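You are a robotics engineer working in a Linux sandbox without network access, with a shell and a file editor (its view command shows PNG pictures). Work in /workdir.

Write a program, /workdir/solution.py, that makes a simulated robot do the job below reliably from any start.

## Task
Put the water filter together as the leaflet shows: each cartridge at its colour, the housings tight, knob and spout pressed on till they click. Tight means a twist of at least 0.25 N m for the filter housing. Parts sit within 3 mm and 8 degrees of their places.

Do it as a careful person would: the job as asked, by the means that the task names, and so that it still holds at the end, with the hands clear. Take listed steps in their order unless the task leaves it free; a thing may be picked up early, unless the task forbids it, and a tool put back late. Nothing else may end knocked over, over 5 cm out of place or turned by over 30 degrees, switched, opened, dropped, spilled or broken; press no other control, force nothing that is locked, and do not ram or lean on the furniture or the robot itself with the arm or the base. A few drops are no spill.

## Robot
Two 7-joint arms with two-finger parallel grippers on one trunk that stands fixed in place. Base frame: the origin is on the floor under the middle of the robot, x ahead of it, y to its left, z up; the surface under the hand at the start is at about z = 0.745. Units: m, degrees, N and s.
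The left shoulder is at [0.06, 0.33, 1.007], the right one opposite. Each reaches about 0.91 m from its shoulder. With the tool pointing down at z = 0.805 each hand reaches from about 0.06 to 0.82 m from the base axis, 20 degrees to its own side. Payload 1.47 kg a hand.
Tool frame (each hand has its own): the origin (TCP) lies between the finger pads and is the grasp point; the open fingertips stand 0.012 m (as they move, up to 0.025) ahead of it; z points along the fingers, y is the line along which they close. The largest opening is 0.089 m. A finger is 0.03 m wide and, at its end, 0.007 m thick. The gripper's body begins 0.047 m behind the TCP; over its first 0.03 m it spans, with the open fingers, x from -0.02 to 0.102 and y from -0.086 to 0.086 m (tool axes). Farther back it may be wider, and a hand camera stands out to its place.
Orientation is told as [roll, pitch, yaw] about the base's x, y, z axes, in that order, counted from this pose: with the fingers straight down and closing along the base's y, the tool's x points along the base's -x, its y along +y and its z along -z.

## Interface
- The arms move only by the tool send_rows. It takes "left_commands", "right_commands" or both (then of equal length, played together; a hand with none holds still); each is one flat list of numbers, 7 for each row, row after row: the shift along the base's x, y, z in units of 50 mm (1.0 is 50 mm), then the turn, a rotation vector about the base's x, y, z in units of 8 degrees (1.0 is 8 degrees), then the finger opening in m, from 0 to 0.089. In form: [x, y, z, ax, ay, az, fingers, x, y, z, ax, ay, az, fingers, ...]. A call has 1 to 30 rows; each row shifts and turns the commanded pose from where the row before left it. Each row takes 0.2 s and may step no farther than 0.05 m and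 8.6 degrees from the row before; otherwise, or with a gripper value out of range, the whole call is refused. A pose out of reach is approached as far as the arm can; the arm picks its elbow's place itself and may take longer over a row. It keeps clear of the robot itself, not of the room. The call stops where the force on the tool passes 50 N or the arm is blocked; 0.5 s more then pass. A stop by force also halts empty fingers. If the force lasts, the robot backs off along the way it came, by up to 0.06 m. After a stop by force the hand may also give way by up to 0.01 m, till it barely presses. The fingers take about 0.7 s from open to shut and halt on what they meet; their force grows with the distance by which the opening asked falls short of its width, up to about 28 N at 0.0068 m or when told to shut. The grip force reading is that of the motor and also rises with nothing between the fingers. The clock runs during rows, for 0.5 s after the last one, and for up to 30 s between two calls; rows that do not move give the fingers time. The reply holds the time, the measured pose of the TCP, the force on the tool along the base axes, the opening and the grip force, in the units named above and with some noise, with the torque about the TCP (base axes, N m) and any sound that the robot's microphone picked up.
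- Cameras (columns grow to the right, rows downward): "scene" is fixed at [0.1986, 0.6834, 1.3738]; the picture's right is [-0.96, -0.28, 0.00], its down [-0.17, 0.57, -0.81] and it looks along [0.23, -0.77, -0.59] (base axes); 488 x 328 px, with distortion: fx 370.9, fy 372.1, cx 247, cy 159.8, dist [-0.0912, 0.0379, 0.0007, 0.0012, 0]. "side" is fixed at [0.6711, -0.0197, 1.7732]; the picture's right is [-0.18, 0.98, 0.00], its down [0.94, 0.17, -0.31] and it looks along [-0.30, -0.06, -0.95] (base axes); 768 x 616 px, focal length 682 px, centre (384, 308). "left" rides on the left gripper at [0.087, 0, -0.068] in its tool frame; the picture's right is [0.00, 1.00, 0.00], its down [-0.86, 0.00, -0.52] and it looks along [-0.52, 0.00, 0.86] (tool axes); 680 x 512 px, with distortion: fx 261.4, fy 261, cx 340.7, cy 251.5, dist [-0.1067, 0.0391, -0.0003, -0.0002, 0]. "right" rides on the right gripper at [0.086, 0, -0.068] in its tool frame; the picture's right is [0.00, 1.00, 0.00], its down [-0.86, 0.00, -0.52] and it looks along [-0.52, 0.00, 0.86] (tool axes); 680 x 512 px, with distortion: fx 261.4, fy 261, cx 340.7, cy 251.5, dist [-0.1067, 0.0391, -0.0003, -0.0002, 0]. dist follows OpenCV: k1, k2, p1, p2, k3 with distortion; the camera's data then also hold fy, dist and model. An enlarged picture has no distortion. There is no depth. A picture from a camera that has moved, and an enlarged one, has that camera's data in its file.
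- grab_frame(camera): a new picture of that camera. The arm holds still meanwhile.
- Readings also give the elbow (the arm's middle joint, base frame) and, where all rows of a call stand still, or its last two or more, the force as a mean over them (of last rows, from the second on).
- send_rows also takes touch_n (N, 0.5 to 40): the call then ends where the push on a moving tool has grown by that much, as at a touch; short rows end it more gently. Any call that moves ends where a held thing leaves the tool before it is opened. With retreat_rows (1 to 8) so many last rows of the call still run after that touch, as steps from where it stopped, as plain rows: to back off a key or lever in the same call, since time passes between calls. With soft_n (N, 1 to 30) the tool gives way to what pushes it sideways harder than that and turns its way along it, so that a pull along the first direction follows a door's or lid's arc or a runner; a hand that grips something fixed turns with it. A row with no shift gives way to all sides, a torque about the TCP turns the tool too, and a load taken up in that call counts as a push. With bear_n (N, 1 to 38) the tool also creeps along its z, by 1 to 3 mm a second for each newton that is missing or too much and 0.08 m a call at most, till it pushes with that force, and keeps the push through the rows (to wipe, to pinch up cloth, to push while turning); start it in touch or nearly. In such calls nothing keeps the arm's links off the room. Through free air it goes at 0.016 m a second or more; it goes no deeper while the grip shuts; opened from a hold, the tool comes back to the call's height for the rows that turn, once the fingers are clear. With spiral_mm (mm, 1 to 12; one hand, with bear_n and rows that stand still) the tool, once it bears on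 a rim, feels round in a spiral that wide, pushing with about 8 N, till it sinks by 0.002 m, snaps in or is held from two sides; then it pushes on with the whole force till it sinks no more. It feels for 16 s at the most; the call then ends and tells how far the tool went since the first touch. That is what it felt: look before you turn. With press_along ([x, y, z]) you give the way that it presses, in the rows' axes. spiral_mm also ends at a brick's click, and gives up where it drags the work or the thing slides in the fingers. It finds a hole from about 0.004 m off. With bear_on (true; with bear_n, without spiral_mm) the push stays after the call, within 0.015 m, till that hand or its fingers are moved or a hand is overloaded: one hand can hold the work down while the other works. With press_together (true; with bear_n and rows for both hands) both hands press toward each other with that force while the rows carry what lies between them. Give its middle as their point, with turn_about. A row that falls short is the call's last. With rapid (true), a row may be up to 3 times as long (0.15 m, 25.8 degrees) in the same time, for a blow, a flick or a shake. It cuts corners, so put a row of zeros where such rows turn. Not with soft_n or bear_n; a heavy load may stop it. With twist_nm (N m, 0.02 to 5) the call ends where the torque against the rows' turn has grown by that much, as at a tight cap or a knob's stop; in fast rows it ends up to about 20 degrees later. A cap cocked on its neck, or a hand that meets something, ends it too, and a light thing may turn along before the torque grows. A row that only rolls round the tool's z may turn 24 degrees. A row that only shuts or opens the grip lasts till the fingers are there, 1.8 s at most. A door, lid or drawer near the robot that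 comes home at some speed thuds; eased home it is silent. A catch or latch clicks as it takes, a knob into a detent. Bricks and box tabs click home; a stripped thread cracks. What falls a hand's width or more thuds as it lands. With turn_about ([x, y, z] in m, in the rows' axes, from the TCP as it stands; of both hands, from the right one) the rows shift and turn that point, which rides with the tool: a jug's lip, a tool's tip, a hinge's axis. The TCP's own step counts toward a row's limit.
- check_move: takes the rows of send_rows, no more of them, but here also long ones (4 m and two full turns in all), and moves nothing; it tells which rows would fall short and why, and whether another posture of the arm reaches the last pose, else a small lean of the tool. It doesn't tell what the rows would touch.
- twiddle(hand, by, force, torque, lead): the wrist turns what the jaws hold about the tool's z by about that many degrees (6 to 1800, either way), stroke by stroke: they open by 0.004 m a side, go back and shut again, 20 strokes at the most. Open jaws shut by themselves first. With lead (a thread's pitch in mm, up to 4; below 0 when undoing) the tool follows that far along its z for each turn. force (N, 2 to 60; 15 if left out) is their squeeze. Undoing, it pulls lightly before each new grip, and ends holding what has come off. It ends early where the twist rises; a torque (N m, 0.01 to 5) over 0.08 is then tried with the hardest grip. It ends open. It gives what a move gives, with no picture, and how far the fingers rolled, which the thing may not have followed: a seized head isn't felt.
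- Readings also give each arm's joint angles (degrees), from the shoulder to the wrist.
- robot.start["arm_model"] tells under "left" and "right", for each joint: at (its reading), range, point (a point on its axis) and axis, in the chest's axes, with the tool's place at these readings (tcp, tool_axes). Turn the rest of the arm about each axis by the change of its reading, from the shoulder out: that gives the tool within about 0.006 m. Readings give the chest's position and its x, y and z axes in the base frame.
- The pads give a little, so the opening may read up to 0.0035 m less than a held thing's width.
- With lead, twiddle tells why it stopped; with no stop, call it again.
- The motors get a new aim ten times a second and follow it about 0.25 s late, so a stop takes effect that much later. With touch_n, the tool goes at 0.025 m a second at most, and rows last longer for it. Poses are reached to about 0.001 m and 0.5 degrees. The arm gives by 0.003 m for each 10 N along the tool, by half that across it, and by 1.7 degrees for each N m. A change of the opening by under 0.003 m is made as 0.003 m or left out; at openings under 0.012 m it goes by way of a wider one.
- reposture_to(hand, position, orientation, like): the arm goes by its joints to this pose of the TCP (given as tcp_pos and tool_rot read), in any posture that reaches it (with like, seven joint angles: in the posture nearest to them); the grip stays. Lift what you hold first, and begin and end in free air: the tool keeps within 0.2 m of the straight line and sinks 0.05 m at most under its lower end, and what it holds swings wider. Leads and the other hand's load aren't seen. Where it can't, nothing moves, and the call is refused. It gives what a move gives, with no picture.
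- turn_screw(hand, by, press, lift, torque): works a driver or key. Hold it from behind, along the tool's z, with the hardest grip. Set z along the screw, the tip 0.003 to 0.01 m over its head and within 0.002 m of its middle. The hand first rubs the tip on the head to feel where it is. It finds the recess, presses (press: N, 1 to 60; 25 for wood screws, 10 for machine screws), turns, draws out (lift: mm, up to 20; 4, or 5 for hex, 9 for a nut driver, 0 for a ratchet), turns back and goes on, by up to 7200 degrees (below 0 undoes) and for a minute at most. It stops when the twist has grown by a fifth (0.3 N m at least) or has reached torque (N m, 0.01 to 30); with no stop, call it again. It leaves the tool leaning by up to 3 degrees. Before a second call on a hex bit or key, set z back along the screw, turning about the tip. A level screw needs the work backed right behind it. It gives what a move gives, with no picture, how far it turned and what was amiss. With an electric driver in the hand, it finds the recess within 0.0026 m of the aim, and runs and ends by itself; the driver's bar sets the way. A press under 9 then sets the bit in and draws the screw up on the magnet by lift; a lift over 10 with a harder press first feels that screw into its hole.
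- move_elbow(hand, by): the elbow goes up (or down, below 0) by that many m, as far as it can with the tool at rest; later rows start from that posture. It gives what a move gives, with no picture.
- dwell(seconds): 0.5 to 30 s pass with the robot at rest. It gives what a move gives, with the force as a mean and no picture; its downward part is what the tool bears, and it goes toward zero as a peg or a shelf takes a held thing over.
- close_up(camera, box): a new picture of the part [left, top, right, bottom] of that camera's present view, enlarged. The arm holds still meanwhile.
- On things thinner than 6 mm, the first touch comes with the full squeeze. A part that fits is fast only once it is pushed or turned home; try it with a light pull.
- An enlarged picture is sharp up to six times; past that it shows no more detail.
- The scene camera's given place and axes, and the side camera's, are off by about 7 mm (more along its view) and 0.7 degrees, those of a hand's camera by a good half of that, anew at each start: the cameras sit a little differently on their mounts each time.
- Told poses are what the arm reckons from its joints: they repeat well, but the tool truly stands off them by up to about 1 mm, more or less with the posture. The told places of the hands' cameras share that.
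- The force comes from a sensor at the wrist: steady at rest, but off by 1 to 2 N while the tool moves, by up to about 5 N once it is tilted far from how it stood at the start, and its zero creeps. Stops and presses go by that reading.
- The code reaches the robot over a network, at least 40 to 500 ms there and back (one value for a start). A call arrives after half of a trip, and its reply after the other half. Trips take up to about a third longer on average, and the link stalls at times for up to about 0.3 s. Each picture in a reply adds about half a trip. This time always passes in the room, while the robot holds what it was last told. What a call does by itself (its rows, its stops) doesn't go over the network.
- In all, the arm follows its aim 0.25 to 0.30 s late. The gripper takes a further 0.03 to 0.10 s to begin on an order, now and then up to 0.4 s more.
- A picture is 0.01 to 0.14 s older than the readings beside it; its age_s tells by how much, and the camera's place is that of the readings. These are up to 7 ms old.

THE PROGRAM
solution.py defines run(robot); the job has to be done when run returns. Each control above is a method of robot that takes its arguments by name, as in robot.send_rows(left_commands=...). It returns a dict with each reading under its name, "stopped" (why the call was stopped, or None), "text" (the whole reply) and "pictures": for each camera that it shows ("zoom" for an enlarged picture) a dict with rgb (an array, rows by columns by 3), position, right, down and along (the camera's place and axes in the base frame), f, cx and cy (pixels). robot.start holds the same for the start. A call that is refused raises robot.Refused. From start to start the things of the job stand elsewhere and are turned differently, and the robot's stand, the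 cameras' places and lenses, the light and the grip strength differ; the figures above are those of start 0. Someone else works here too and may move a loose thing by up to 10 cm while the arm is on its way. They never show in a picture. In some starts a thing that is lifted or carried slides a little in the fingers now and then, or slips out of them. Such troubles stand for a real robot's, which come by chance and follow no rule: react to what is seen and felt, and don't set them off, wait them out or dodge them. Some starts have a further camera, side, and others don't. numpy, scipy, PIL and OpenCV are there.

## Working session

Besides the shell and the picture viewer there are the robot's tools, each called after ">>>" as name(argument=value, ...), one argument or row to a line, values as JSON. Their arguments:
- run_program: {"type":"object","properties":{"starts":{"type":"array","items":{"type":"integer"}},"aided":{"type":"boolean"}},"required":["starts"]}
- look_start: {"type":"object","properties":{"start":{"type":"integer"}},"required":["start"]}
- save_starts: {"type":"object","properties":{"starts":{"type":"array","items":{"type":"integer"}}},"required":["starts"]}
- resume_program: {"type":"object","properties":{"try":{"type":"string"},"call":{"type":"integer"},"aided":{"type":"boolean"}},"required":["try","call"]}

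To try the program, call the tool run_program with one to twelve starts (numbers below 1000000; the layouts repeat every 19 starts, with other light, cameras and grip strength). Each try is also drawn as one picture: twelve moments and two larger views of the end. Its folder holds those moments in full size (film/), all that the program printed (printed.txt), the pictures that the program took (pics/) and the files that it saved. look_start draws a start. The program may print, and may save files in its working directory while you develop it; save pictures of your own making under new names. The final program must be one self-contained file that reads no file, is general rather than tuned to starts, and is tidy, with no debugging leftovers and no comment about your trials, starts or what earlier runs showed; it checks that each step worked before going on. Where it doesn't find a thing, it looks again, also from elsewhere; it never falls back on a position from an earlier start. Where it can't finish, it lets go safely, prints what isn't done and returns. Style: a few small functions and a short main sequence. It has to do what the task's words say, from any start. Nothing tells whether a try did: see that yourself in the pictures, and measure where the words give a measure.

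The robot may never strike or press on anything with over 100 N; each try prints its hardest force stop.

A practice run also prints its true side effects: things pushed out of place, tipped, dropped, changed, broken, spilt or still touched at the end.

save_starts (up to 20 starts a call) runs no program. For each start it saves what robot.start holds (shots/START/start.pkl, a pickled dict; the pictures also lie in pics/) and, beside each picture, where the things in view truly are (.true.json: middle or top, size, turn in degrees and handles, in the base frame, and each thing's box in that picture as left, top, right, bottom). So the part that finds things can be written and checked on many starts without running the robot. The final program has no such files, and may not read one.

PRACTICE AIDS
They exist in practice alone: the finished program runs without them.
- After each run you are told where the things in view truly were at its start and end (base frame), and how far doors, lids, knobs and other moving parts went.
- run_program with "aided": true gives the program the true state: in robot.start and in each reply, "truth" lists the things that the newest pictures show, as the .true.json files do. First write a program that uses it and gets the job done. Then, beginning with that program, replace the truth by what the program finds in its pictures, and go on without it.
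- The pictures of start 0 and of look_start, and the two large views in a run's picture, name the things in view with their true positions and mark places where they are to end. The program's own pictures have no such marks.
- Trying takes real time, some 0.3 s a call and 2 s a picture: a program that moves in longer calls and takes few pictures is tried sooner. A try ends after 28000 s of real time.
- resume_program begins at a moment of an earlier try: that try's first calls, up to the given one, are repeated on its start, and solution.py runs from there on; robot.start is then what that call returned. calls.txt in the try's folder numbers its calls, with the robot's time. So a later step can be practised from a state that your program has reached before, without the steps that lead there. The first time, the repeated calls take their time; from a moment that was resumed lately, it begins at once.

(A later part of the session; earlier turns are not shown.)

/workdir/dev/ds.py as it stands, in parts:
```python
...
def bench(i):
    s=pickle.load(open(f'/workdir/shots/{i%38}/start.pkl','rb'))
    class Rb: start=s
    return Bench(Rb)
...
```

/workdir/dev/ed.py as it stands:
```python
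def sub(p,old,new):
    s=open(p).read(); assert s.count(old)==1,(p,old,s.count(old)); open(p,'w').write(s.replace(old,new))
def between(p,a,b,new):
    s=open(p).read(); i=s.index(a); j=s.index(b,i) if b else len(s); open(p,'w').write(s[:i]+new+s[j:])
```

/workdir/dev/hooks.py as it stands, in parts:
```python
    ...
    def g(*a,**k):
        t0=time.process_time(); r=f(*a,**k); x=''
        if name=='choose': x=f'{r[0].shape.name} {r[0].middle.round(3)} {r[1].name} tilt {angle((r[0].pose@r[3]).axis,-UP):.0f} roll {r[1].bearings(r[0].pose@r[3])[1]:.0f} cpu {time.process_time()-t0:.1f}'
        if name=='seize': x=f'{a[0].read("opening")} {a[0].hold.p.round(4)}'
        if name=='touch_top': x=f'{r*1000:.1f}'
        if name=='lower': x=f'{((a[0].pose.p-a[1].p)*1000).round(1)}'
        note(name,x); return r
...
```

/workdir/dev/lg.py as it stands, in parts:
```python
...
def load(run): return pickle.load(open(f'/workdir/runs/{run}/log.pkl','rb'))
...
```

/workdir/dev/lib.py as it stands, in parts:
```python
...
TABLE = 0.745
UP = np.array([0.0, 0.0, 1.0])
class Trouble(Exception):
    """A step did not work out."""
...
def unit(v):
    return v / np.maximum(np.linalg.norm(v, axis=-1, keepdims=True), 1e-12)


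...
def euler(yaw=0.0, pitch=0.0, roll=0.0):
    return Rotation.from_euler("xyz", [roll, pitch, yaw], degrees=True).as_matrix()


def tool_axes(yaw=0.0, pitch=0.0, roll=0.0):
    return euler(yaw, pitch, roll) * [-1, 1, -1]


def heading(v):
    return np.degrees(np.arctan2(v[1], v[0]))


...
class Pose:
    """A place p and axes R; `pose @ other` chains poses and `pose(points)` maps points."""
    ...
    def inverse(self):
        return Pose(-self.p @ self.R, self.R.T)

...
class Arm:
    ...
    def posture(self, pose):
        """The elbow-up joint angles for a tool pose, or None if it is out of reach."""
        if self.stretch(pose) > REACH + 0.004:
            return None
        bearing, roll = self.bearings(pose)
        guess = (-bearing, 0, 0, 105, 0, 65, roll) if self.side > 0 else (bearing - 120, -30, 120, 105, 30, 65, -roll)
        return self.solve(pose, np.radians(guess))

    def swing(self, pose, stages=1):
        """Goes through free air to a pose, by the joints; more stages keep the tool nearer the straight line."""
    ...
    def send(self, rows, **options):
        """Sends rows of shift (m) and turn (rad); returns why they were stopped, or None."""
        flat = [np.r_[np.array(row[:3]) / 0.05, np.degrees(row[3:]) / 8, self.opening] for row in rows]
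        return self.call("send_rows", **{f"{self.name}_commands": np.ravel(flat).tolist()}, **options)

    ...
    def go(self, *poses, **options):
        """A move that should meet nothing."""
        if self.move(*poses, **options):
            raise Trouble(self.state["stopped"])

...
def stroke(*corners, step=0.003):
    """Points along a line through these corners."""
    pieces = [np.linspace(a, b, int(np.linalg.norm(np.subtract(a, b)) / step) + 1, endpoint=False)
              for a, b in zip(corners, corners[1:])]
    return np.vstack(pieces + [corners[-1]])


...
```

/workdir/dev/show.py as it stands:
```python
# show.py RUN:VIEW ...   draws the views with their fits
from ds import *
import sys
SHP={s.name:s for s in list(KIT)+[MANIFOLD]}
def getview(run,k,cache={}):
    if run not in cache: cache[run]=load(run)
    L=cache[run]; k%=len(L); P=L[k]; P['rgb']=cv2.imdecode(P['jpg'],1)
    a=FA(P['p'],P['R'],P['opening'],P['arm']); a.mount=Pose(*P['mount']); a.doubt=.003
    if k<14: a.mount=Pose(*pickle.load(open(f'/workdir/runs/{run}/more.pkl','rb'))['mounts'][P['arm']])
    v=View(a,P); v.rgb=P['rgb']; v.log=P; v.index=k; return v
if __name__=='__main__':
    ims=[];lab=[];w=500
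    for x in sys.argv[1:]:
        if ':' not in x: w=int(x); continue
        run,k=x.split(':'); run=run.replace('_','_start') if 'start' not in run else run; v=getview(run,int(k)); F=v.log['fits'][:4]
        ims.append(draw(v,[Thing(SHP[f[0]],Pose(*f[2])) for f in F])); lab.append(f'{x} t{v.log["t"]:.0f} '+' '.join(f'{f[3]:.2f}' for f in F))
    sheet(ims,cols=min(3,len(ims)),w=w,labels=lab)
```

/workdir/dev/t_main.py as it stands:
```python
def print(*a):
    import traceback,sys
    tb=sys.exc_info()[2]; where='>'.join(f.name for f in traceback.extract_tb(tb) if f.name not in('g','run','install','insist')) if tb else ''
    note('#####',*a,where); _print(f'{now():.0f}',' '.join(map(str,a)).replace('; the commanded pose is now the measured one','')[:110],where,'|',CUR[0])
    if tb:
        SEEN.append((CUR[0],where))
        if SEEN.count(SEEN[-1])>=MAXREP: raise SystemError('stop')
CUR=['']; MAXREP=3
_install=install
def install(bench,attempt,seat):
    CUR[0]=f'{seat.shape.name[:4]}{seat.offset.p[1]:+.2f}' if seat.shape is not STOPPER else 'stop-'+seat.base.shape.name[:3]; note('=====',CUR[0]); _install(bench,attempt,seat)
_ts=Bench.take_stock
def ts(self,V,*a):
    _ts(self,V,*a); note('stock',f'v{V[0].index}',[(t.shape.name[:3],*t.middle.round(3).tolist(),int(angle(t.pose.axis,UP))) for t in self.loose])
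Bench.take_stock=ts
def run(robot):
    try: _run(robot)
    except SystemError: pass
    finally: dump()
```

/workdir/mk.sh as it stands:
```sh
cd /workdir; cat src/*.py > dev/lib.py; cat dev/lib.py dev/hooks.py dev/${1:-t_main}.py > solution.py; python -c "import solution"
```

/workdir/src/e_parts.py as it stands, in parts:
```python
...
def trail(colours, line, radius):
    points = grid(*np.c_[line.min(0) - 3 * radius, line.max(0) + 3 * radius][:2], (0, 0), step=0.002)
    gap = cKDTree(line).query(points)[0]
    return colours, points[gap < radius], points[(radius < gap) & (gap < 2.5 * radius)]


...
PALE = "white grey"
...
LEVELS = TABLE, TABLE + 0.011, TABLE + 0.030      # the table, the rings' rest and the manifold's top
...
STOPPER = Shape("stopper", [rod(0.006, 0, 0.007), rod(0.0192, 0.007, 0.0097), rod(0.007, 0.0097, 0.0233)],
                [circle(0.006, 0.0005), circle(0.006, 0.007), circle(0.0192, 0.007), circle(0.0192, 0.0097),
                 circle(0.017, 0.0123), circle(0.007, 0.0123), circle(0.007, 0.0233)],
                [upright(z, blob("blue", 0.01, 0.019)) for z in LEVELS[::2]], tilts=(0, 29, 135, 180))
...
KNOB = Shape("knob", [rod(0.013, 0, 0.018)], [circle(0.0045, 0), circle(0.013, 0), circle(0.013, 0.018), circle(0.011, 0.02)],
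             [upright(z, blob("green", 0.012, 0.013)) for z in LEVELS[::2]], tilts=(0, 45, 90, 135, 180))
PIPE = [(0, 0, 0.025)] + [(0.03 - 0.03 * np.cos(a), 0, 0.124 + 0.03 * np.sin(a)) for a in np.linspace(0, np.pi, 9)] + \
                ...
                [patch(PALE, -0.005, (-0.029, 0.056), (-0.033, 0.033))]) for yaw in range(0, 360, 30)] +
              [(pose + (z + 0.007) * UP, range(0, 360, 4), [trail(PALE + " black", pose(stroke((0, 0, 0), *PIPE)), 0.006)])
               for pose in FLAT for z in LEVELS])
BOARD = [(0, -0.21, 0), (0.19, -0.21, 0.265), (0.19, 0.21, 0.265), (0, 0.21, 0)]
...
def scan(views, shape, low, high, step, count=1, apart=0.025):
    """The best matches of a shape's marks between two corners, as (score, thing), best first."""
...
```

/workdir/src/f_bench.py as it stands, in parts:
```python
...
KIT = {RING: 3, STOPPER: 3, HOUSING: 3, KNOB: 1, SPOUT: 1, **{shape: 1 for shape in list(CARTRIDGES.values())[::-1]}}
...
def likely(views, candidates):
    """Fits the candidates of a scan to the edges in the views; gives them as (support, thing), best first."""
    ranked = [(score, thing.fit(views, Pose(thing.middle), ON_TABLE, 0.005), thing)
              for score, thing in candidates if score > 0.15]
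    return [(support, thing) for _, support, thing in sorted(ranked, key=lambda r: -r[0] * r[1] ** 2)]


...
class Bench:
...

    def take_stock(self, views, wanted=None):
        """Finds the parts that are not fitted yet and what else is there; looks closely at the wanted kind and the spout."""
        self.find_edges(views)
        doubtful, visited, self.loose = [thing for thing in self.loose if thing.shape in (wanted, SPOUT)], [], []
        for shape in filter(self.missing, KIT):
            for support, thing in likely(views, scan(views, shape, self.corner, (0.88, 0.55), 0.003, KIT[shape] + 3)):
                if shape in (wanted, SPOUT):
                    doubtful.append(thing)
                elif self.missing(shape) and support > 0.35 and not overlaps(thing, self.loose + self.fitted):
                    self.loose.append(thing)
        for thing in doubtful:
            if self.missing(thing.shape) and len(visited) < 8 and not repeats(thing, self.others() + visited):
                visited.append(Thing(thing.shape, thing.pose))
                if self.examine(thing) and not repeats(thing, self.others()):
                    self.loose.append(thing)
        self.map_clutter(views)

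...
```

```bash
cd /workdir/dev && python - <<'E'
from ed import *
sub('../src/e_parts.py','''              [(pose + (z + 0.007) * UP, range(0, 360, 4), [trail(PALE + " black", pose(stroke((0, 0, 0), *PIPE)), 0.006)])
               for pose in FLAT for z in LEVELS])''','''              [(pose + (TABLE + 0.007) * UP, range(0, 360, 4), [trail(PALE + " black", pose(stroke((0, 0, 0), *PIPE)), 0.006)])
               for pose in FLAT])''')
sub('../src/f_bench.py','''            for support, thing in likely(views, scan(views, shape, self.corner, (0.88, 0.55), 0.003, KIT[shape] + 3)):
''','''            found = scan(views, shape, self.corner, (0.88, 0.55), 0.003, KIT[shape] + 3)
            for support, thing in likely(views, [pair for pair in found if self.in_reach(pair[1])]):
''')
sub('../src/f_bench.py','''    def take_stock(self''','''    def in_reach(self, thing):
        return any(np.hypot(*(thing.middle - arm.shoulder)[:2]) < 0.81 for arm in self.arms)

    def take_stock(self''')
E
cat > t_force.py <<'E'

# practice only: lets parts fall on purpose, to try the recovery
_take=take; DROPPED=[]; MAXREP=4
def take(bench,seat):
    arm=_take(bench,seat); sh=seat.shape; n=DROPPED.count(sh); rng=np.random.default_rng(int(abs(arm.origin.p[0])*1e6))
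    if n<DROPS.get(sh.name[:3],0) and CUR[0] not in DROPPED:
        DROPPED.extend([sh,CUR[0]]); base=arm.origin@arm.hold.inverse()
        if sh in(STOPPER,KNOB):
            bearing=heading(base.p-arm.shoulder); p=base.p*[1,1,0]+.9*UP; t=rng.uniform(55,88) if sh is KNOB or n else rng.uniform(30,50)
            for sgn in(-1,):
                R=euler(bearing,sgn*t)@tool_axes(arm.side*170)
                if (R[:,2]@(p-arm.shoulder))<0: R=euler(bearing,-sgn*t)@tool_axes(arm.side*170)
            arm.swing(Pose(p+.14*UP,R)); arm.go(arm.pose+-rng.uniform(.11,.15)*UP)
        else: arm.go(Pose(base.p+(0,0,.07)+rng.normal(0,.006,3),euler(0,*rng.normal(0,4,2))@base.R))
        arm.opening=min(.089,arm.style.opening+.01); arm.send([np.zeros(6)]*3); arm.held=None
        raise Trouble('DROPPED')
    return arm
DROPS=dict(sto=3,kno=1)
E
cd .. && sh mk.sh t_force && cd dev && python - <<'E'
from ds import *
b=bench(0)
for arm in b.arms:
  for p in ((.4,-.2,1.04),(.6,.2,1.04),(.35,-.25,.9),(.75,.3,.9),(.55,0,.9)):
    p=np.array(p); bearing=heading(p-arm.shoulder); o=[]
    for t in(40,60,85):
        R=euler(bearing,-t)@tool_axes(arm.side*170)
        o.append((round(R[:,2]@unit(p-arm.shoulder),2),round(R[2,0],2),arm.posture(Pose(p,R)) is not None))
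    print(arm.name,p,o)
E
```

```text
left [ 0.4  -0.2   1.04] [(np.float64(0.6), np.float64(0.63), True), (np.float64(0.84), np.float64(0.85), True), (np.float64(0.99), np.float64(0.98), False)]
left [0.6  0.2  1.04] [(np.float64(0.6), np.float64(0.63), True), (np.float64(0.83), np.float64(0.85), True), (np.float64(0.99), np.float64(0.98), False)]
left [ 0.35 -0.25  0.9 ] [(np.float64(0.76), np.float64(0.63), True), (np.float64(0.94), np.float64(0.85), True), (np.float64(1.0), np.float64(0.98), False)]
left [0.75 0.3  0.9 ] [(np.float64(0.75), np.float64(0.63), True), (np.float64(0.93), np.float64(0.85), True), (np.float64(1.0), np.float64(0.98), False)]
left [0.55 0.   0.9 ] [(np.float64(0.77), np.float64(0.63), True), (np.float64(0.94), np.float64(0.85), True), (np.float64(1.0), np.float64(0.98), False)]
right [ 0.4  -0.2   1.04] [(np.float64(0.57), np.float64(0.63), True), (np.float64(0.82), np.float64(0.85), True), (np.float64(0.98), np.float64(0.98), True)]
right [0.6  0.2  1.04] [(np.float64(0.61), np.float64(0.63), True), (np.float64(0.84), np.float64(0.85), True), (np.float64(0.99), np.float64(0.98), False)]
right [ 0.35 -0.25  0.9 ] [(np.float64(0.86), np.float64(0.63), False), (np.float64(0.98), np.float64(0.85), False), (np.float64(0.97), np.float64(0.98), False)]
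right [0.75 0.3  0.9 ] [(np.float64(0.73), np.float64(0.63), False), (np.float64(0.92), np.float64(0.85), False), (np.float64(1.0), np.float64(0.98), False)]
right [0.55 0.   0.9 ] [(np.float64(0.77), np.float64(0.63), True), (np.float64(0.94), np.float64(0.85), True), (np.float64(1.0), np.float64(0.98), False)]
```

```bash
cd /workdir && sed -i 's/t=rng.uniform(55,88) if sh is KNOB or n else rng.uniform(30,50)/t=rng.uniform(50,68) if sh is KNOB or n else rng.uniform(30,50)/' dev/t_force.py && sh mk.sh t_force
```

```text
(no output)
```

>>> run_program(
  starts=[13,47,2],
)

```text
start 13: the program crashed; ended at 412 s after 241 calls; force stops 0; side effects: wf stopper0 is still touched; picture: runs/031_start13/film.png
truly, at the start (base frame, m): seal ring middle [0.414, 0.13, 0.758], turned -7.0 degrees; sediment cartridge middle [0.714, 0.266, 0.792], turned -13.0 degrees; cartridge stopper middle [0.675, 0.192, 0.757], turned 157.0 degrees; seal ring middle [0.403, 0.044, 0.758], turned -7.0 degrees; carbon cartridge middle [0.608, 0.348, 0.792], turned 112.0 degrees; cartridge stopper middle [0.478, 0.299, 0.757], turned -30.0 degrees; seal ring middle [0.392, -0.043, 0.758], turned -7.0 degrees; ceramic cartridge middle [0.548, 0.285, 0.792], turned -15.0 degrees; cartridge stopper middle [0.432, 0.229, 0.757], turned -124.0 degrees; filter housing middle [0.562, -0.174, 0.771], turned -118.0 degrees; filter housing middle [0.63, -0.295, 0.771], turned 123.0 degrees; filter housing middle [0.422, -0.181, 0.771], turned 63.0 degrees; swan spout middle [0.635, -0.004, 0.835], turned -110.0 degrees; tap knob middle [0.35, -0.133, 0.755], turned -153.0 degrees; seal rest middle [0.403, 0.044, 0.75], turned -97.0 degrees; spout stand middle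 [0.641, 0.011, 0.759], turned -110.0 degrees
truly, at the end (base frame, m): seal ring middle [0.525, 0.171, 0.777], turned 3.0 degrees; sediment cartridge middle [0.525, 0.17, 0.834], turned -23.0 degrees; cartridge stopper middle [0.675, 0.193, 1.033], turned 157.0 degrees; seal ring middle [0.525, 0.086, 0.777], turned -14.0 degrees; carbon cartridge middle [0.525, 0.085, 0.834], turned 78.0 degrees; cartridge stopper middle [0.478, 0.299, 0.757], turned -30.0 degrees; seal ring middle [0.525, -0.001, 0.777], turned -8.0 degrees; ceramic cartridge middle [0.525, 0.0, 0.834], turned -47.0 degrees; cartridge stopper middle [0.432, 0.229, 0.757], turned -124.0 degrees; filter housing middle [0.562, -0.174, 0.771], turned -118.0 degrees; filter housing middle [0.63, -0.295, 0.771], turned 123.0 degrees; filter housing middle [0.422, -0.181, 0.771], turned 63.0 degrees; swan spout middle [0.635, -0.004, 0.835], turned -110.0 degrees; tap knob middle [0.35, -0.133, 0.755], turned -153.0 degrees; spout stand middle [0.641, 0.011, 0.759], turned -110.0 degrees; leaflet middle [0.832, -0.038, 0.878], turned -93.0 degrees
Traceback (most recent call last):
  File "solution.py", line 1193, in run
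    insist(bench, seat.shape.name, install, seat)
    ~~~~~~^^^^^^^^^^^^^^^^^^^^^^^^^^^^^^^^^^^^^^^
  File "solution.py", line 1181, in insist
    return step(bench, attempt, *arguments)
  File "solution.py", line 1152, in install
    arm = take(bench, seat)
  File "solution.py", line 1250, in take
    if n<DROPS.get(sh.name[:3],0) and CUR[0] not in DROPPED:
                                      ^^^
NameError: name 'CUR' is not defined

start 47: the program crashed; ended at 410 s after 246 calls; force stops 0; side effects: wf stopper1 is still touched; picture: runs/031_start47/film.png
truly, at the start (base frame, m): seal ring middle [0.394, 0.177, 0.758], turned 5.0 degrees; sediment cartridge middle [0.678, 0.288, 0.792], turned 4.0 degrees; cartridge stopper middle [0.611, 0.151, 0.757], turned -123.0 degrees; seal ring middle [0.401, 0.09, 0.758], turned 5.0 degrees; carbon cartridge middle [0.522, 0.299, 0.792], turned -158.0 degrees; cartridge stopper middle [0.587, 0.361, 0.757], turned -38.0 degrees; seal ring middle [0.409, 0.004, 0.758], turned 5.0 degrees; ceramic cartridge middle [0.598, 0.276, 0.792], turned -106.0 degrees; cartridge stopper middle [0.686, 0.182, 0.757], turned -43.0 degrees; filter housing middle [0.689, -0.229, 0.771], turned 75.0 degrees; filter housing middle [0.599, -0.325, 0.771], turned 127.0 degrees; filter housing middle [0.5, -0.208, 0.771], turned 93.0 degrees; swan spout middle [0.654, -0.12, 0.835], turned -99.0 degrees; tap knob middle [0.417, -0.129, 0.755], turned 125.0 degrees; brown studded roller middle [0.415, 0.585, 0.76], turned -90.0 degrees; red studded roller middle [0.42, 0.66, 0.76], turned -90.0 degrees
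truly, at the end (base frame, m): seal ring middle [0.525, 0.17, 0.777], turned 1.0 degrees; sediment cartridge middle [0.525, 0.17, 0.834], turned -16.0 degrees; cartridge stopper middle [0.611, 0.151, 0.757], turned -123.0 degrees; seal ring middle [0.525, 0.085, 0.777], turned 4.0 degrees; carbon cartridge middle [0.525, 0.085, 0.834], turned 172.0 degrees; cartridge stopper middle [0.587, 0.361, 1.032], turned -38.0 degrees; seal ring middle [0.525, 0.001, 0.777], turned 10.0 degrees; ceramic cartridge middle [0.525, 0.0, 0.834], turned -137.0 degrees; cartridge stopper middle [0.686, 0.182, 0.757], turned -43.0 degrees; filter housing middle [0.689, -0.229, 0.771], turned 75.0 degrees; filter housing middle [0.599, -0.325, 0.771], turned 127.0 degrees; filter housing middle [0.5, -0.208, 0.771], turned 93.0 degrees; swan spout middle [0.654, -0.12, 0.835], turned -99.0 degrees; tap knob middle [0.417, -0.129, 0.755], turned 125.0 degrees; wooden dowel middle [0.665, 0.523, 0.821], turned 0.0 degrees; wooden dowel middle [0.665, 0.577, 0.821], turned 0.0 degrees
Traceback (most recent call last):
  File "solution.py", line 1193, in run
    insist(bench, seat.shape.name, install, seat)
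    ~~~~~~^^^^^^^^^^^^^^^^^^^^^^^^^^^^^^^^^^^^^^^
  File "solution.py", line 1181, in insist
    return step(bench, attempt, *arguments)
  File "solution.py", line 1152, in install
    arm = take(bench, seat)
  File "solution.py", line 1250, in take
    if n<DROPS.get(sh.name[:3],0) and CUR[0] not in DROPPED:
                                      ^^^
NameError: name 'CUR' is not defined

start 2: the program crashed; ended at 402 s after 241 calls; force stops 0; side effects: wf stopper1 is still touched; picture: runs/031_start2/film.png
truly, at the start (base frame, m): seal ring middle [0.438, 0.182, 0.758], turned 12.0 degrees; sediment cartridge middle [0.726, 0.267, 0.792], turned 109.0 degrees; cartridge stopper middle [0.747, 0.142, 0.757], turned 113.0 degrees; seal ring middle [0.456, 0.097, 0.758], turned 12.0 degrees; carbon cartridge middle [0.572, 0.34, 0.792], turned 105.0 degrees; cartridge stopper middle [0.423, 0.341, 0.757], turned 7.0 degrees; seal ring middle [0.474, 0.012, 0.758], turned 12.0 degrees; ceramic cartridge middle [0.594, 0.249, 0.792], turned -42.0 degrees; cartridge stopper middle [0.614, 0.45, 0.757], turned -140.0 degrees; filter housing middle [0.686, -0.196, 0.771], turned 177.0 degrees; filter housing middle [0.686, -0.364, 0.771], turned -71.0 degrees; filter housing middle [0.542, -0.247, 0.771], turned -179.0 degrees; swan spout middle [0.753, 0.028, 0.835], turned -52.0 degrees; tap knob middle [0.494, -0.112, 0.755], turned 51.0 degrees; seal rest middle [0.456, 0.097, 0.75], turned -78.0 degrees; ribbed roller middle [0.455, 0.51, 0.765], turned -90.0 degrees
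truly, at the end (base frame, m): seal ring middle [0.576, 0.171, 0.777], turned -29.0 degrees; sediment cartridge middle [0.575, 0.17, 0.834], turned 100.0 degrees; cartridge stopper middle [0.747, 0.142, 0.757], turned 113.0 degrees; seal ring middle [0.575, 0.085, 0.777], turned 28.0 degrees; carbon cartridge middle [0.575, 0.085, 0.834], turned 75.0 degrees; cartridge stopper middle [0.423, 0.34, 1.032], turned 7.0 degrees; seal ring middle [0.575, 0.0, 0.777], turned 15.0 degrees; ceramic cartridge middle [0.575, 0.0, 0.834], turned -122.0 degrees; cartridge stopper middle [0.614, 0.45, 0.757], turned -140.0 degrees; filter housing middle [0.686, -0.196, 0.771], turned 177.0 degrees; filter housing middle [0.686, -0.364, 0.771], turned -71.0 degrees; filter housing middle [0.542, -0.247, 0.771], turned -179.0 degrees; swan spout middle [0.753, 0.028, 0.835], turned -52.0 degrees; tap knob middle [0.494, -0.112, 0.755], turned 51.0 degrees; ribbed roller middle [0.455, 0.51, 0.765], turned -90.0 degrees; brown studded roller middle [0.535, 0.51, 0.76], turned -90.0 degrees
Traceback (most recent call last):
  File "solution.py", line 1193, in run
    insist(bench, seat.shape.name, install, seat)
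    ~~~~~~^^^^^^^^^^^^^^^^^^^^^^^^^^^^^^^^^^^^^^^
  File "solution.py", line 1181, in insist
    return step(bench, attempt, *arguments)
  File "solution.py", line 1152, in install
    arm = take(bench, seat)
  File "solution.py", line 1250, in take
    if n<DROPS.get(sh.name[:3],0) and CUR[0] not in DROPPED:
                                      ^^^
NameError: name 'CUR' is not defined
```

```bash
cd /workdir && cat dev/t_main.py dev/t_force.py > dev/tmp.py && mv dev/tmp.py dev/t_force.py && sh mk.sh t_force && python -m pyflakes solution.py 2>&1 | head
```

```text
python3.13: No module named pyflakes
```

>>> run_program(
  starts=[13,47,2],
)

```text
start 13: the program ran to its end; ended at 1796 s after 868 calls; force stops 0; side effects: none; picture: runs/032_start13/film.png
truly, at the start (base frame, m): seal ring middle [0.414, 0.13, 0.758], turned -7.0 degrees; sediment cartridge middle [0.714, 0.266, 0.792], turned -13.0 degrees; cartridge stopper middle [0.675, 0.192, 0.757], turned 157.0 degrees; seal ring middle [0.403, 0.044, 0.758], turned -7.0 degrees; carbon cartridge middle [0.608, 0.348, 0.792], turned 112.0 degrees; cartridge stopper middle [0.478, 0.299, 0.757], turned -30.0 degrees; seal ring middle [0.392, -0.043, 0.758], turned -7.0 degrees; ceramic cartridge middle [0.548, 0.285, 0.792], turned -15.0 degrees; cartridge stopper middle [0.432, 0.229, 0.757], turned -124.0 degrees; filter housing middle [0.562, -0.174, 0.771], turned -118.0 degrees; filter housing middle [0.63, -0.295, 0.771], turned 123.0 degrees; filter housing middle [0.422, -0.181, 0.771], turned 63.0 degrees; swan spout middle [0.635, -0.004, 0.835], turned -110.0 degrees; tap knob middle [0.35, -0.133, 0.755], turned -153.0 degrees; seal rest middle [0.403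, 0.044, 0.75], turned -97.0 degrees; spout stand middle [0.641, 0.011, 0.759], turned -110.0 degrees
truly, at the end (base frame, m): seal ring middle [0.525, 0.17, 0.777], turned 13.0 degrees; sediment cartridge middle [0.525, 0.17, 0.834], turned -24.0 degrees; cartridge stopper middle [0.525, 0.0, 0.887], turned -163.0 degrees; seal ring middle [0.526, 0.085, 0.777], turned -15.0 degrees; carbon cartridge middle [0.525, 0.085, 0.834], turned 82.0 degrees; cartridge stopper middle [0.525, 0.17, 0.888], turned -42.0 degrees; seal ring middle [0.525, 0.001, 0.777], turned -10.0 degrees; ceramic cartridge middle [0.525, 0.0, 0.834], turned -46.0 degrees; cartridge stopper middle [0.525, 0.084, 0.887], turned -153.0 degrees; filter housing middle [0.525, 0.0, 0.85], turned 149.0 degrees; filter housing middle [0.525, 0.085, 0.85], turned 158.0 degrees; filter housing middle [0.525, 0.17, 0.85], turned -172.0 degrees; swan spout middle [0.549, -0.106, 0.854], turned -90.0 degrees; tap knob middle [0.499, -0.078, 0.785], turned 74.0 degrees; spout stand middle [0.64, 0.011, 0.759], turned -110.0 degrees; leaflet middle [0.832, -0.038, 0.878], turned -93.0 degrees
430 Trouble with the stopper: DROPPED take | stop-sed
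599 Trouble with the stopper: the left arm does not reach [0.43 0.23 1.04] take>swing | stop-car
774 Trouble with the stopper: DROPPED take | stop-cer
LEANT 1537.9 send_rows ['the right forearm leant on something, up to 44 N'] [  70.2  -50.   -60.3  172.5 -141.7   22.5   92.6]
1538 Trouble with the knob: stopped in row 6 (right hand): the arm was blocked take>go | knob-0.16
LEANT 1538.8 send_rows ['the right forearm leant on something, up to 5 N'] [  70.1  -50.   -60.3  172.4 -141.7   22.5   92.5]
LEANT 1541.4 send_rows ['the right forearm leant on something, up to 5 N'] [ 58.1 -69.9 -26.6 168.4 -57.2  29.9  28.9]

start 47: the program ran to its end; ended at 820 s after 442 calls; force stops 4, the hardest at 96 N; side effects: wf stopper2 is still touched; picture: runs/032_start47/film.png
truly, at the start (base frame, m): seal ring middle [0.394, 0.177, 0.758], turned 5.0 degrees; sediment cartridge middle [0.678, 0.288, 0.792], turned 4.0 degrees; cartridge stopper middle [0.611, 0.151, 0.757], turned -123.0 degrees; seal ring middle [0.401, 0.09, 0.758], turned 5.0 degrees; carbon cartridge middle [0.522, 0.299, 0.792], turned -158.0 degrees; cartridge stopper middle [0.587, 0.361, 0.757], turned -38.0 degrees; seal ring middle [0.409, 0.004, 0.758], turned 5.0 degrees; ceramic cartridge middle [0.598, 0.276, 0.792], turned -106.0 degrees; cartridge stopper middle [0.686, 0.182, 0.757], turned -43.0 degrees; filter housing middle [0.689, -0.229, 0.771], turned 75.0 degrees; filter housing middle [0.599, -0.325, 0.771], turned 127.0 degrees; filter housing middle [0.5, -0.208, 0.771], turned 93.0 degrees; swan spout middle [0.654, -0.12, 0.835], turned -99.0 degrees; tap knob middle [0.417, -0.129, 0.755], turned 125.0 degrees; brown studded roller middle [0.415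, 0.585, 0.76], turned -90.0 degrees; red studded roller middle [0.42, 0.66, 0.76], turned -90.0 degrees
truly, at the end (base frame, m): seal ring middle [0.526, 0.17, 0.777], turned 1.0 degrees; sediment cartridge middle [0.421, 0.33, 0.793], turned 3.0 degrees; cartridge stopper middle [0.611, 0.151, 0.757], turned -123.0 degrees; seal ring middle [0.525, 0.085, 0.777], turned 9.0 degrees; carbon cartridge middle [0.525, 0.085, 0.834], turned 172.0 degrees; cartridge stopper middle [0.584, 0.329, 0.757], turned -6.0 degrees; seal ring middle [0.525, -0.001, 0.777], turned 12.0 degrees; ceramic cartridge middle [0.525, 0.0, 0.834], turned -137.0 degrees; cartridge stopper middle [0.421, 0.33, 0.845], turned -23.0 degrees; filter housing middle [0.689, -0.229, 0.771], turned 75.0 degrees; filter housing middle [0.599, -0.325, 0.771], turned 127.0 degrees; filter housing middle [0.5, -0.208, 0.771], turned 93.0 degrees; swan spout middle [0.654, -0.12, 0.835], turned -99.0 degrees; tap knob middle [0.417, -0.129, 0.755], turned 125.0 degrees; ribbed roller middle [0.405, 0.51, 0.765], turned -90.0 degrees; brown studded roller middle [0.485, 0.51, 0.76], turned -90.0 degrees
411 Trouble with the stopper: the fingers did not close on it take>take>pick_up>seize | stop-sed
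580 Trouble with the stopper: DROPPED take | stop-sed
790 Trouble with the stopper: it does not go into its seat put>lower | stop-sed
798 Trouble with the stopper: stopped in row 12 (left hand): the force on the tool passed its limit at 62 N (the r clear_hands>set_down>travel>go | stop-sed
805 Trouble with the stopper: stopped in row 11 (left hand): the force on the tool passed its limit at 79 N (the r clear_hands>set_down>travel>go | stop-sed
813 Trouble with the stopper: stopped in row 12 (left hand): the force on the tool passed its limit at 96 N (the r clear_hands>set_down>travel>go | stop-sed
820 Trouble with the stopper: stopped in row 12 (left hand): the force on the tool passed its limit at 69 N (the r clear_hands>set_down>travel>go | stop-sed

start 2: the program ran to its end; ended at 1936 s after 971 calls; force stops 0; side effects: none; picture: runs/032_start2/film.png
truly, at the start (base frame, m): seal ring middle [0.438, 0.182, 0.758], turned 12.0 degrees; sediment cartridge middle [0.726, 0.267, 0.792], turned 109.0 degrees; cartridge stopper middle [0.747, 0.142, 0.757], turned 113.0 degrees; seal ring middle [0.456, 0.097, 0.758], turned 12.0 degrees; carbon cartridge middle [0.572, 0.34, 0.792], turned 105.0 degrees; cartridge stopper middle [0.423, 0.341, 0.757], turned 7.0 degrees; seal ring middle [0.474, 0.012, 0.758], turned 12.0 degrees; ceramic cartridge middle [0.594, 0.249, 0.792], turned -42.0 degrees; cartridge stopper middle [0.614, 0.45, 0.757], turned -140.0 degrees; filter housing middle [0.686, -0.196, 0.771], turned 177.0 degrees; filter housing middle [0.686, -0.364, 0.771], turned -71.0 degrees; filter housing middle [0.542, -0.247, 0.771], turned -179.0 degrees; swan spout middle [0.753, 0.028, 0.835], turned -52.0 degrees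; tap knob middle [0.494, -0.112, 0.755], turned 51.0 degrees; seal rest middle [0.456, 0.097, 0.75], turned -78.0 degrees; ribbed roller middle [0.455, 0.51, 0.765], turned -90.0 degrees
truly, at the end (base frame, m): seal ring middle [0.575, 0.17, 0.777], turned -28.0 degrees; sediment cartridge middle [0.575, 0.17, 0.834], turned 99.0 degrees; cartridge stopper middle [0.576, 0.0, 0.887], turned -63.0 degrees; seal ring middle [0.575, 0.085, 0.777], turned 27.0 degrees; carbon cartridge middle [0.575, 0.085, 0.834], turned 76.0 degrees; cartridge stopper middle [0.575, 0.085, 0.887], turned -35.0 degrees; seal ring middle [0.575, -0.001, 0.777], turned 2.0 degrees; ceramic cartridge middle [0.575, 0.0, 0.834], turned -122.0 degrees; cartridge stopper middle [0.575, 0.169, 0.887], turned 118.0 degrees; filter housing middle [0.575, 0.17, 0.85], turned -177.0 degrees; filter housing middle [0.575, 0.0, 0.85], turned 121.0 degrees; filter housing middle [0.575, 0.085, 0.85], turned 157.0 degrees; swan spout middle [0.761, 0.013, 0.835], turned -52.0 degrees; leaflet middle [0.907, 0.037, 0.878], turned -89.0 degrees; spout stand middle [0.752, 0.024, 0.759], turned -52.0 degrees; seal rest middle [0.456, 0.097, 0.75], turned -78.0 degrees
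403 Trouble with the stopper: DROPPED take | stop-sed
585 Trouble with the stopper: DROPPED take | stop-car
727 Trouble with the stopper: the left arm does not get to [0.74 0.1  0.82] take>take>pick_up>approach>travel>expect | stop-cer
810 Trouble with the stopper: the left arm does not get to [0.75 0.11 0.83] take>take>pick_up>approach>travel>expect | stop-cer
910 Trouble with the stopper: DROPPED take | stop-cer
1732 Trouble with the knob: DROPPED take | knob-0.16
1784 Trouble with the knob: it is not in sight take>take | knob-0.16
1834 Trouble with the knob: it is not in sight take>take | knob-0.16
1884 Trouble with the knob: it is not in sight take>take | knob-0.16
1936 Trouble with the knob: it is not in sight take>take | knob-0.16
```

```bash
cd /workdir && cat dev/n.sh; sh dev/n.sh 032_start47 385 825 190
```

```text
# n.sh RUN FROM TO  (time range)
awk -v a=$2 -v b=$3 '$1>=a && $1<=b' /workdir/runs/$1/notes.txt | grep -v "send_rows {'touch_n': 5}.*o 0.[0-9]*  *$" | sed -e 's/; the command.*//; s/stopped in row/row/; s/ (\(left\|right\) hand)//; s/the force on the tool changed by as much as was asked/TOUCH/; s/send_rows //; s/  */ /g' | cut -c1-${4:-170}
387 c230 fit check_seated v37 ceramic c 0.91 d [ 1.2 -0.8 0. ] r [0. 0. 0.] at [ 5.254e-01 -4.000e-04 7.870e-01] tilt 0
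387 c230 put 
387 c230 ===== stop-sed
387 c230 choose stopper [0.685 0.182 0.757] left tilt 0 roll 3 cpu 3.6
400 c235 fit find_again v38 stopper 0.61 d [-0.4 -0.4 0. ] r [0. 0. 0.] at [0.6849 0.1815 0.745 ] tilt 0
411 c243 ##### Trouble with the stopper: the fingers did not close on it take>take>pick_up>seize
414 c244 ===== stop-sed
468 c274 fit examine v45 stopper 0.04 d [-34.4 -30.5 -0.9] r [-0.5 -2. 0.2] at [0.6505 0.151 0.7441] tilt 2
487 c282 fit examine v47 stopper 0.78 d [ 0.1 -0.5 0.6] r [ 0. -0.2 -91.9] at [0.611 0.1508 0.7456] tilt 0
504 c290 fit examine v49 stopper 0.81 d [ 0.2 -0. 0.9] r [ 0. -0.1 0. ] at [0.5865 0.3606 0.7459] tilt 0
527 c300 fit examine v51 spout 0.69 d [-0. 0. -1.6] r [-0.1 -0.1 0.1] at [ 0.6595 -0.0889 0.7549] tilt 2
548 c310 fit examine v53 stopper 0.76 d [ 0.8 -1.1 1.4] r [-0. -0.1 0.1] at [0.7364 0.26 0.7464] tilt 0
548 c310 stock v39 [('hou', 0.498, -0.208, 0.771, 89), ('hou', 0.688, -0.227, 0.771, 89), ('hou', 0.597, -0.324, 0.771, 89), ('kno', 0.417, -0.13, 0.754, 0), ('sto', 0.611, 0.151, 0.756, 0),
548 c310 choose stopper [0.586 0.361 0.756] left tilt 0 roll -3 cpu 4.1
563 c314 fit find_again v55 stopper 0.73 d [ 0.5 -0.2 0. ] r [ 0. -0. 0.] at [0.5869 0.3603 0.7445] tilt 0
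572 c321 seize 0.014 [ 0. -0.0001 0.0397]
580 c325 l {} [0.5872 0.3599 0.9031] F [ 0.2 -0.7 0.2] o 0.0436 thud
580 c325 ##### Trouble with the stopper: DROPPED take
583 c326 ===== stop-sed
632 c356 fit examine v62 stopper 0.80 d [ 0.2 -0. 1.5] r [-0. -0.1 1.3] at [0.6111 0.1507 0.746 ] tilt 0
655 c366 fit examine v64 spout 0.60 d [-1.7 -0.1 0.9] r [0.7 1. 0.3] at [ 0.6578 -0.089 0.7573] tilt 3
676 c376 fit examine v66 stopper 0.76 d [0.4 0.3 1. ] r [ 0.1 0.1 -60.3] at [0.7369 0.2603 0.7455] tilt 0
693 c384 fit examine v68 stopper 0.85 d [ 0.2 -2.7 24.1] r [-1.000e-01 -1.797e+02 -0.000e+00] at [0.584 0.329 0.7691] tilt 180
693 c384 stock v56 [('hou', 0.498, -0.207, 0.771, 89), ('hou', 0.687, -0.226, 0.771, 89), ('hou', 0.594, -0.32, 0.771, 89), ('kno', 0.417, -0.129, 0.754, 0), ('sto', 0.611, 0.151, 0.756, 0),
693 c384 choose stopper [0.737 0.26 0.756] left tilt 12 roll -5 cpu 4.6
708 c388 fit find_again v70 stopper 0.75 d [-0.2 -0.4 0. ] r [-0. -0. 0.] at [0.7367 0.2599 0.7445] tilt 0
717 c395 seize 0.0136 [-0.0078 0.0003 0.0409]
724 c399 fit line_up v71 stopper 0.74 d [ 1.4 -0.5 0. ] r [-0.2 -0.6 -0. ] at [0.5274 0.1692 0.9019] tilt 1
724 c399 fit line_up v71 sediment 0.86 d [-0.1 0.2 0. ] r [0. 0. 0.] at [0.5257 0.1697 0.787 ] tilt 0
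729 c404 fit line_up v72 stopper 0.79 d [-3.1 -0.1 -3. ] r [-1.1 -3.7 -0.4] at [0.5226 0.1691 0.8996] tilt 4
729 c404 fit line_up v72 sediment 0.81 d [-0.2 -0.1 0. ] r [0. 0. 0.] at [0.5256 0.1695 0.787 ] tilt 0
734 c409 fit line_up v73 stopper 0.76 d [ 6.5 -0.9 7.1] r [-0.1 -1. -0.5] at [0.5309 0.1685 0.908 ] tilt 1
734 c409 fit line_up v73 sediment 0.80 d [-0.3 0.2 0. ] r [ 0. 0. -0.] at [0.5255 0.1697 0.787 ] tilt 0
738 c414 fit line_up v74 stopper 0.78 d [0.2 0.1 0.3] r [ 0.3 -0.2 -0.4] at [0.5255 0.1702 0.9018] tilt 0
738 c414 fit line_up v74 sediment 0.83 d [-0. -0.1 0. ] r [0. 0. 0.] at [0.5258 0.1695 0.787 ] tilt 0
746 c419 l {'touch_n': 4} [0.5251 0.1699 0.9198] F [ 0.1 -0.4 -0.5] o 0.0136 row 13: TOUCH
749 c420 l {'bear_n': 15} [0.527 0.1688 0.9153] F [-1.3 0.6 14.1] o 0.0136 
750 c421 l {'touch_n': 4} [0.5271 0.1691 0.9153] F [-0.8 -0.1 0.3] o 0.0136 row 3: TOUCH
753 c422 l {'bear_n': 15} [0.5294 0.1684 0.9153] F [-4.7 1.1 16.2] o 0.0136 
754 c423 l {'touch_n': 4} [0.5296 0.1683 0.9154] F [-0.5 -0.2 -0.1] o 0.0136 row 3: TOUCH
771 c424 l {'bear_n': 15, 'spiral_mm': 4} [0.5238 0.1708 0.9148] F [ 0.8 -1.6 7. ] o 0.0136 
773 c425 l {'touch_n': 4} [0.5242 0.1703 0.9146] F [-0.1 -0.3 -0.2] o 0.0136 row 3: TOUCH
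790 c426 l {'bear_n': 15, 'spiral_mm': 6} [0.531 0.1708 0.9162] F [-6.2 2.6 7.7] o 0.0136 
790 c426 ##### Trouble with the stopper: it does not go into its seat put>lower
791 c427 l {} [0.5308 0.1704 0.9159] F [-6.1 1.7 7.6] o 0.0136 
798 c430 l {} [0.4207 0.3301 0.8719] F [-0.6 -0.5 2.4] o 0.0136 row 12: the force on the tool passed its limit at 62 N (the readings are from after the 
798 c430 ##### Trouble with the stopper: row 12: the force on the tool passed its limit at 62 N (the readings are from after the stop)
805 c434 l {} [0.4109 0.33 0.8721] F [-0.3 0. 0.6] o 0.0136 row 11: the force on the tool passed its limit at 79 N (the readings are from after the 
805 c434 ##### Trouble with the stopper: row 11: the force on the tool passed its limit at 79 N (the readings are from after the stop)
813 c438 l {} [0.4199 0.3297 0.8719] F [-0.3 -0.5 4.9] o 0.0136 row 12: the force on the tool passed its limit at 96 N (the readings are from after the 
813 c438 ##### Trouble with the stopper: row 12: the force on the tool passed its limit at 96 N (the readings are from after the stop)
820 c442 l {} [0.4209 0.3302 0.8718] F [-1.3 -0.5 4.1] o 0.0136 row 12: the force on the tool passed its limit at 69 N (the readings are from after the 
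820 c442 ##### Trouble with the stopper: row 12: the force on the tool passed its limit at 69 N (the readings are from after the stop)
```

```bash
cd /workdir/dev && python show.py 640 032_47:71 032_47:72 032_47:73 032_47:74 032_47:38 032_47:70
```

```text
(no output)
```

View /workdir/view/m1.png

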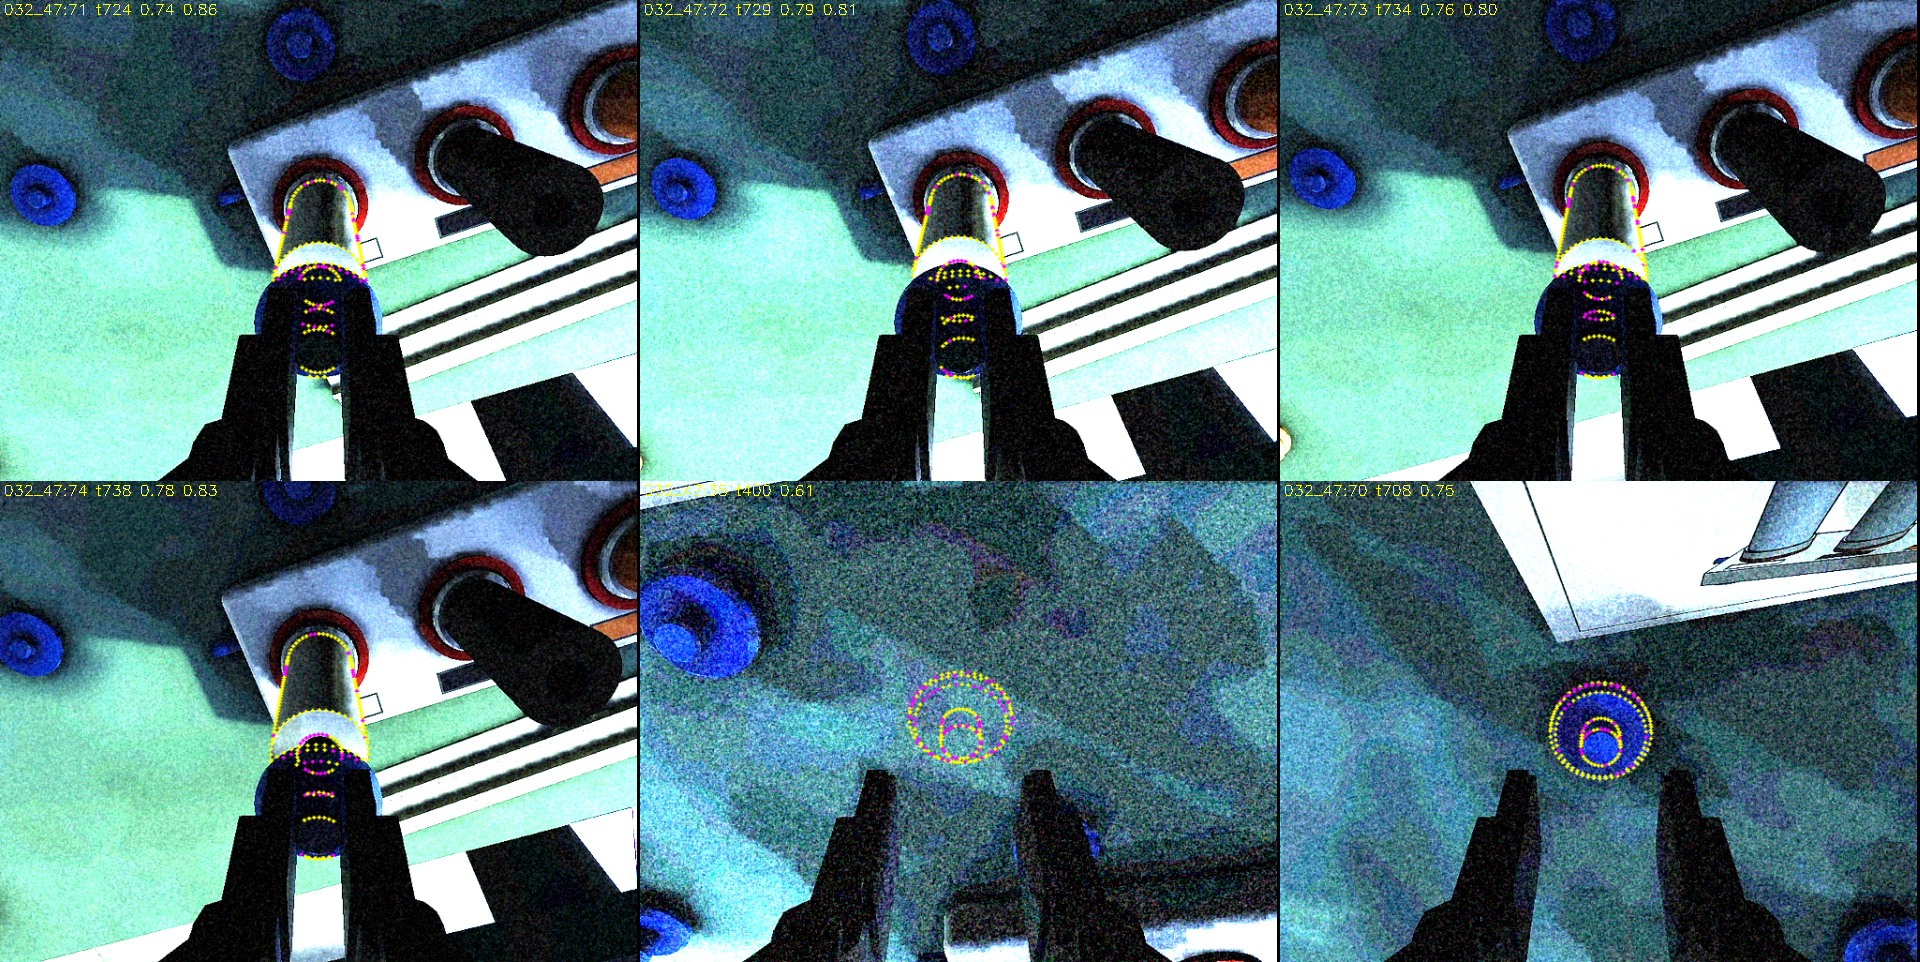

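```bash
cd /workdir/dev && cat > t_gr.py <<'E'
from show import *
import glob,os
for run in sorted(os.path.basename(r) for r in glob.glob('../runs/0[23]*') if os.path.exists(r+'/log.pkl') and os.path.basename(r)>'024'):
    L=load(run); o={}
    for k in range(14,min(len(L),70),3):
        P=L[k]; rgb=cv2.imdecode(P['jpg'],1).astype(np.float32); im=cv2.GaussianBlur(np.log(rgb+4+.15*np.median(rgb)),(0,0),.9)
        s=np.linalg.norm(im[:,2:]-im[:,:-2],axis=-1); g=cv2.medianBlur(np.uint8(np.clip(s*500,0,255)),31)/500
        o.setdefault(P['arm'],[]).append((np.median(rgb),np.median(g),np.percentile(g,90)))
    print(run,{a:np.median(v,0).round(3).tolist() for a,v in o.items()})
d=im[:,2:]-im[:,:-2]; print(np.corrcoef(np.clip(d.reshape(-1,3),-.05,.05).T).round(2))
E
python t_gr.py
```

```text
024_start39 {}
024_start42 {'left': [96.5, 0.022, 0.069], 'right': [103.0, 0.02, 0.068]}
024_start44 {'left': [59.5, 0.032, 0.087], 'right': [68.5, 0.023, 0.07]}
024_start46 {'right': [78.0, 0.016, 0.054], 'left': [82.0, 0.016, 0.054]}
024_start47 {}
024_start51 {'left': [83.0, 0.016, 0.05], 'right': [62.0, 0.022, 0.07]}
024_start52 {'left': [74.0, 0.022, 0.066], 'right': [57.0, 0.016, 0.062]}
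024_start55 {'right': [79.0, 0.018, 0.062], 'left': [88.0, 0.018, 0.062]}
024_start56 {}
026_start39 {'left': [73.5, 0.019, 0.049], 'right': [93.5, 0.012, 0.05]}
026_start47 {}
026_start52 {}
026_start56 {'right': [84.0, 0.019, 0.065], 'left': [105.0, 0.016, 0.054]}
028_start16 {'left': [75.0, 0.015, 0.047], 'right': [74.5, 0.019, 0.062]}
028_start2 {'left': [101.5, 0.016, 0.05], 'right': [104.0, 0.018, 0.064]}
028_start39 {'left': [65.0, 0.028, 0.068], 'right': [77.0, 0.018, 0.054]}
028_start47 {'left': [79.0, 0.02, 0.052], 'right': [66.0, 0.024, 0.074]}
028_start52 {'left': [81.0, 0.02, 0.06], 'right': [77.5, 0.016, 0.058]}
028_start56 {'left': [87.5, 0.026, 0.077], 'right': [88.0, 0.02, 0.062]}
029_start13 {'left': [88.5, 0.02, 0.061], 'right': [91.0, 0.028, 0.078]}
029_start47 {'right': [72.0, 0.018, 0.066], 'left': [89.0, 0.017, 0.051]}
029_start52 {'left': [84.5, 0.018, 0.061], 'right': [83.0, 0.014, 0.056]}
029_start8 {'left': [91.5, 0.022, 0.066], 'right': [70.0, 0.026, 0.074]}
032_start13 {'left': [84.0, 0.016, 0.05], 'right': [67.0, 0.034, 0.096]}
032_start2 {'left': [108.0, 0.014, 0.05], 'right': [86.0, 0.019, 0.064]}
032_start47 {'right': [77.5, 0.019, 0.062], 'left': [81.0, 0.018, 0.05]}
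[[1.   0.82 0.75]
 [0.82 1.   0.86]
 [0.75 0.86 1.  ]]
```

```bash
cd /workdir/dev && cat > t_gr2.py <<'E'
from show import *
import lib
v=getview('032_start47',38); print(np.median(v.rgb), v.rgb.shape, v.focal)
for k in(38,70,71):
    v=getview('032_start47',k); im=v.image; s=np.linalg.norm(im[:,2:]-im[:,:-2],axis=-1); g=cv2.medianBlur(np.uint8(np.clip(s*500,0,255)),31)/500
    print(k,np.median(v.rgb),np.percentile(g,[10,50,90]),g[250,340],v.rgb[240:260,330:350].mean((0,1)).round(1),v.rgb[240:260,330:350].std((0,1)).round(1))
    a=v.rgb[200:300,280:400].astype(float); d=a-cv2.GaussianBlur(a,(0,0),4); print(np.corrcoef(d.reshape(-1,3).T).round(2)[0],[np.corrcoef(d[:,:-s].ravel(),d[:,s:].ravel())[0,1].round(2) for s in(1,2,3)])
E
python t_gr2.py; cat ../runs/032_start47/pics/$(ls ../runs/032_start47/pics | grep json | sed -n 40p) | head -c 900
```

```text
3.0 (513, 680, 3) [491.8 491.8]
38 3.0 [0.088 0.112 0.128] 0.102 [3.1 4.9 5.9] [1.1 1.2 1. ]
[1.   0.75 0.75] [np.float64(0.39), np.float64(0.0), np.float64(-0.05)]
70 4.0 [0.066 0.102 0.122] 0.118 [0.6 1.1 4.2] [0.9 1.1 2.3]
[1.   0.73 0.61] [np.float64(0.48), np.float64(0.14), np.float64(0.05)]
71 6.0 [0.042 0.09  0.126] 0.116 [2.1 2.9 3.1] [3.1 3.6 3.9]
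[1.   0.96 0.95] [np.float64(0.63), np.float64(0.31), np.float64(0.16)]
{"position": [0.683, 0.262, 0.9691], "right": [-0.1736, -0.9848, -0.0012], "down": [-0.8458, 0.1485, 0.5123], "along": [-0.5043, 0.0899, -0.8588], "f": 491.8, "cx": 341.2, "cy": 247.0, "age_s": 0.054}
```

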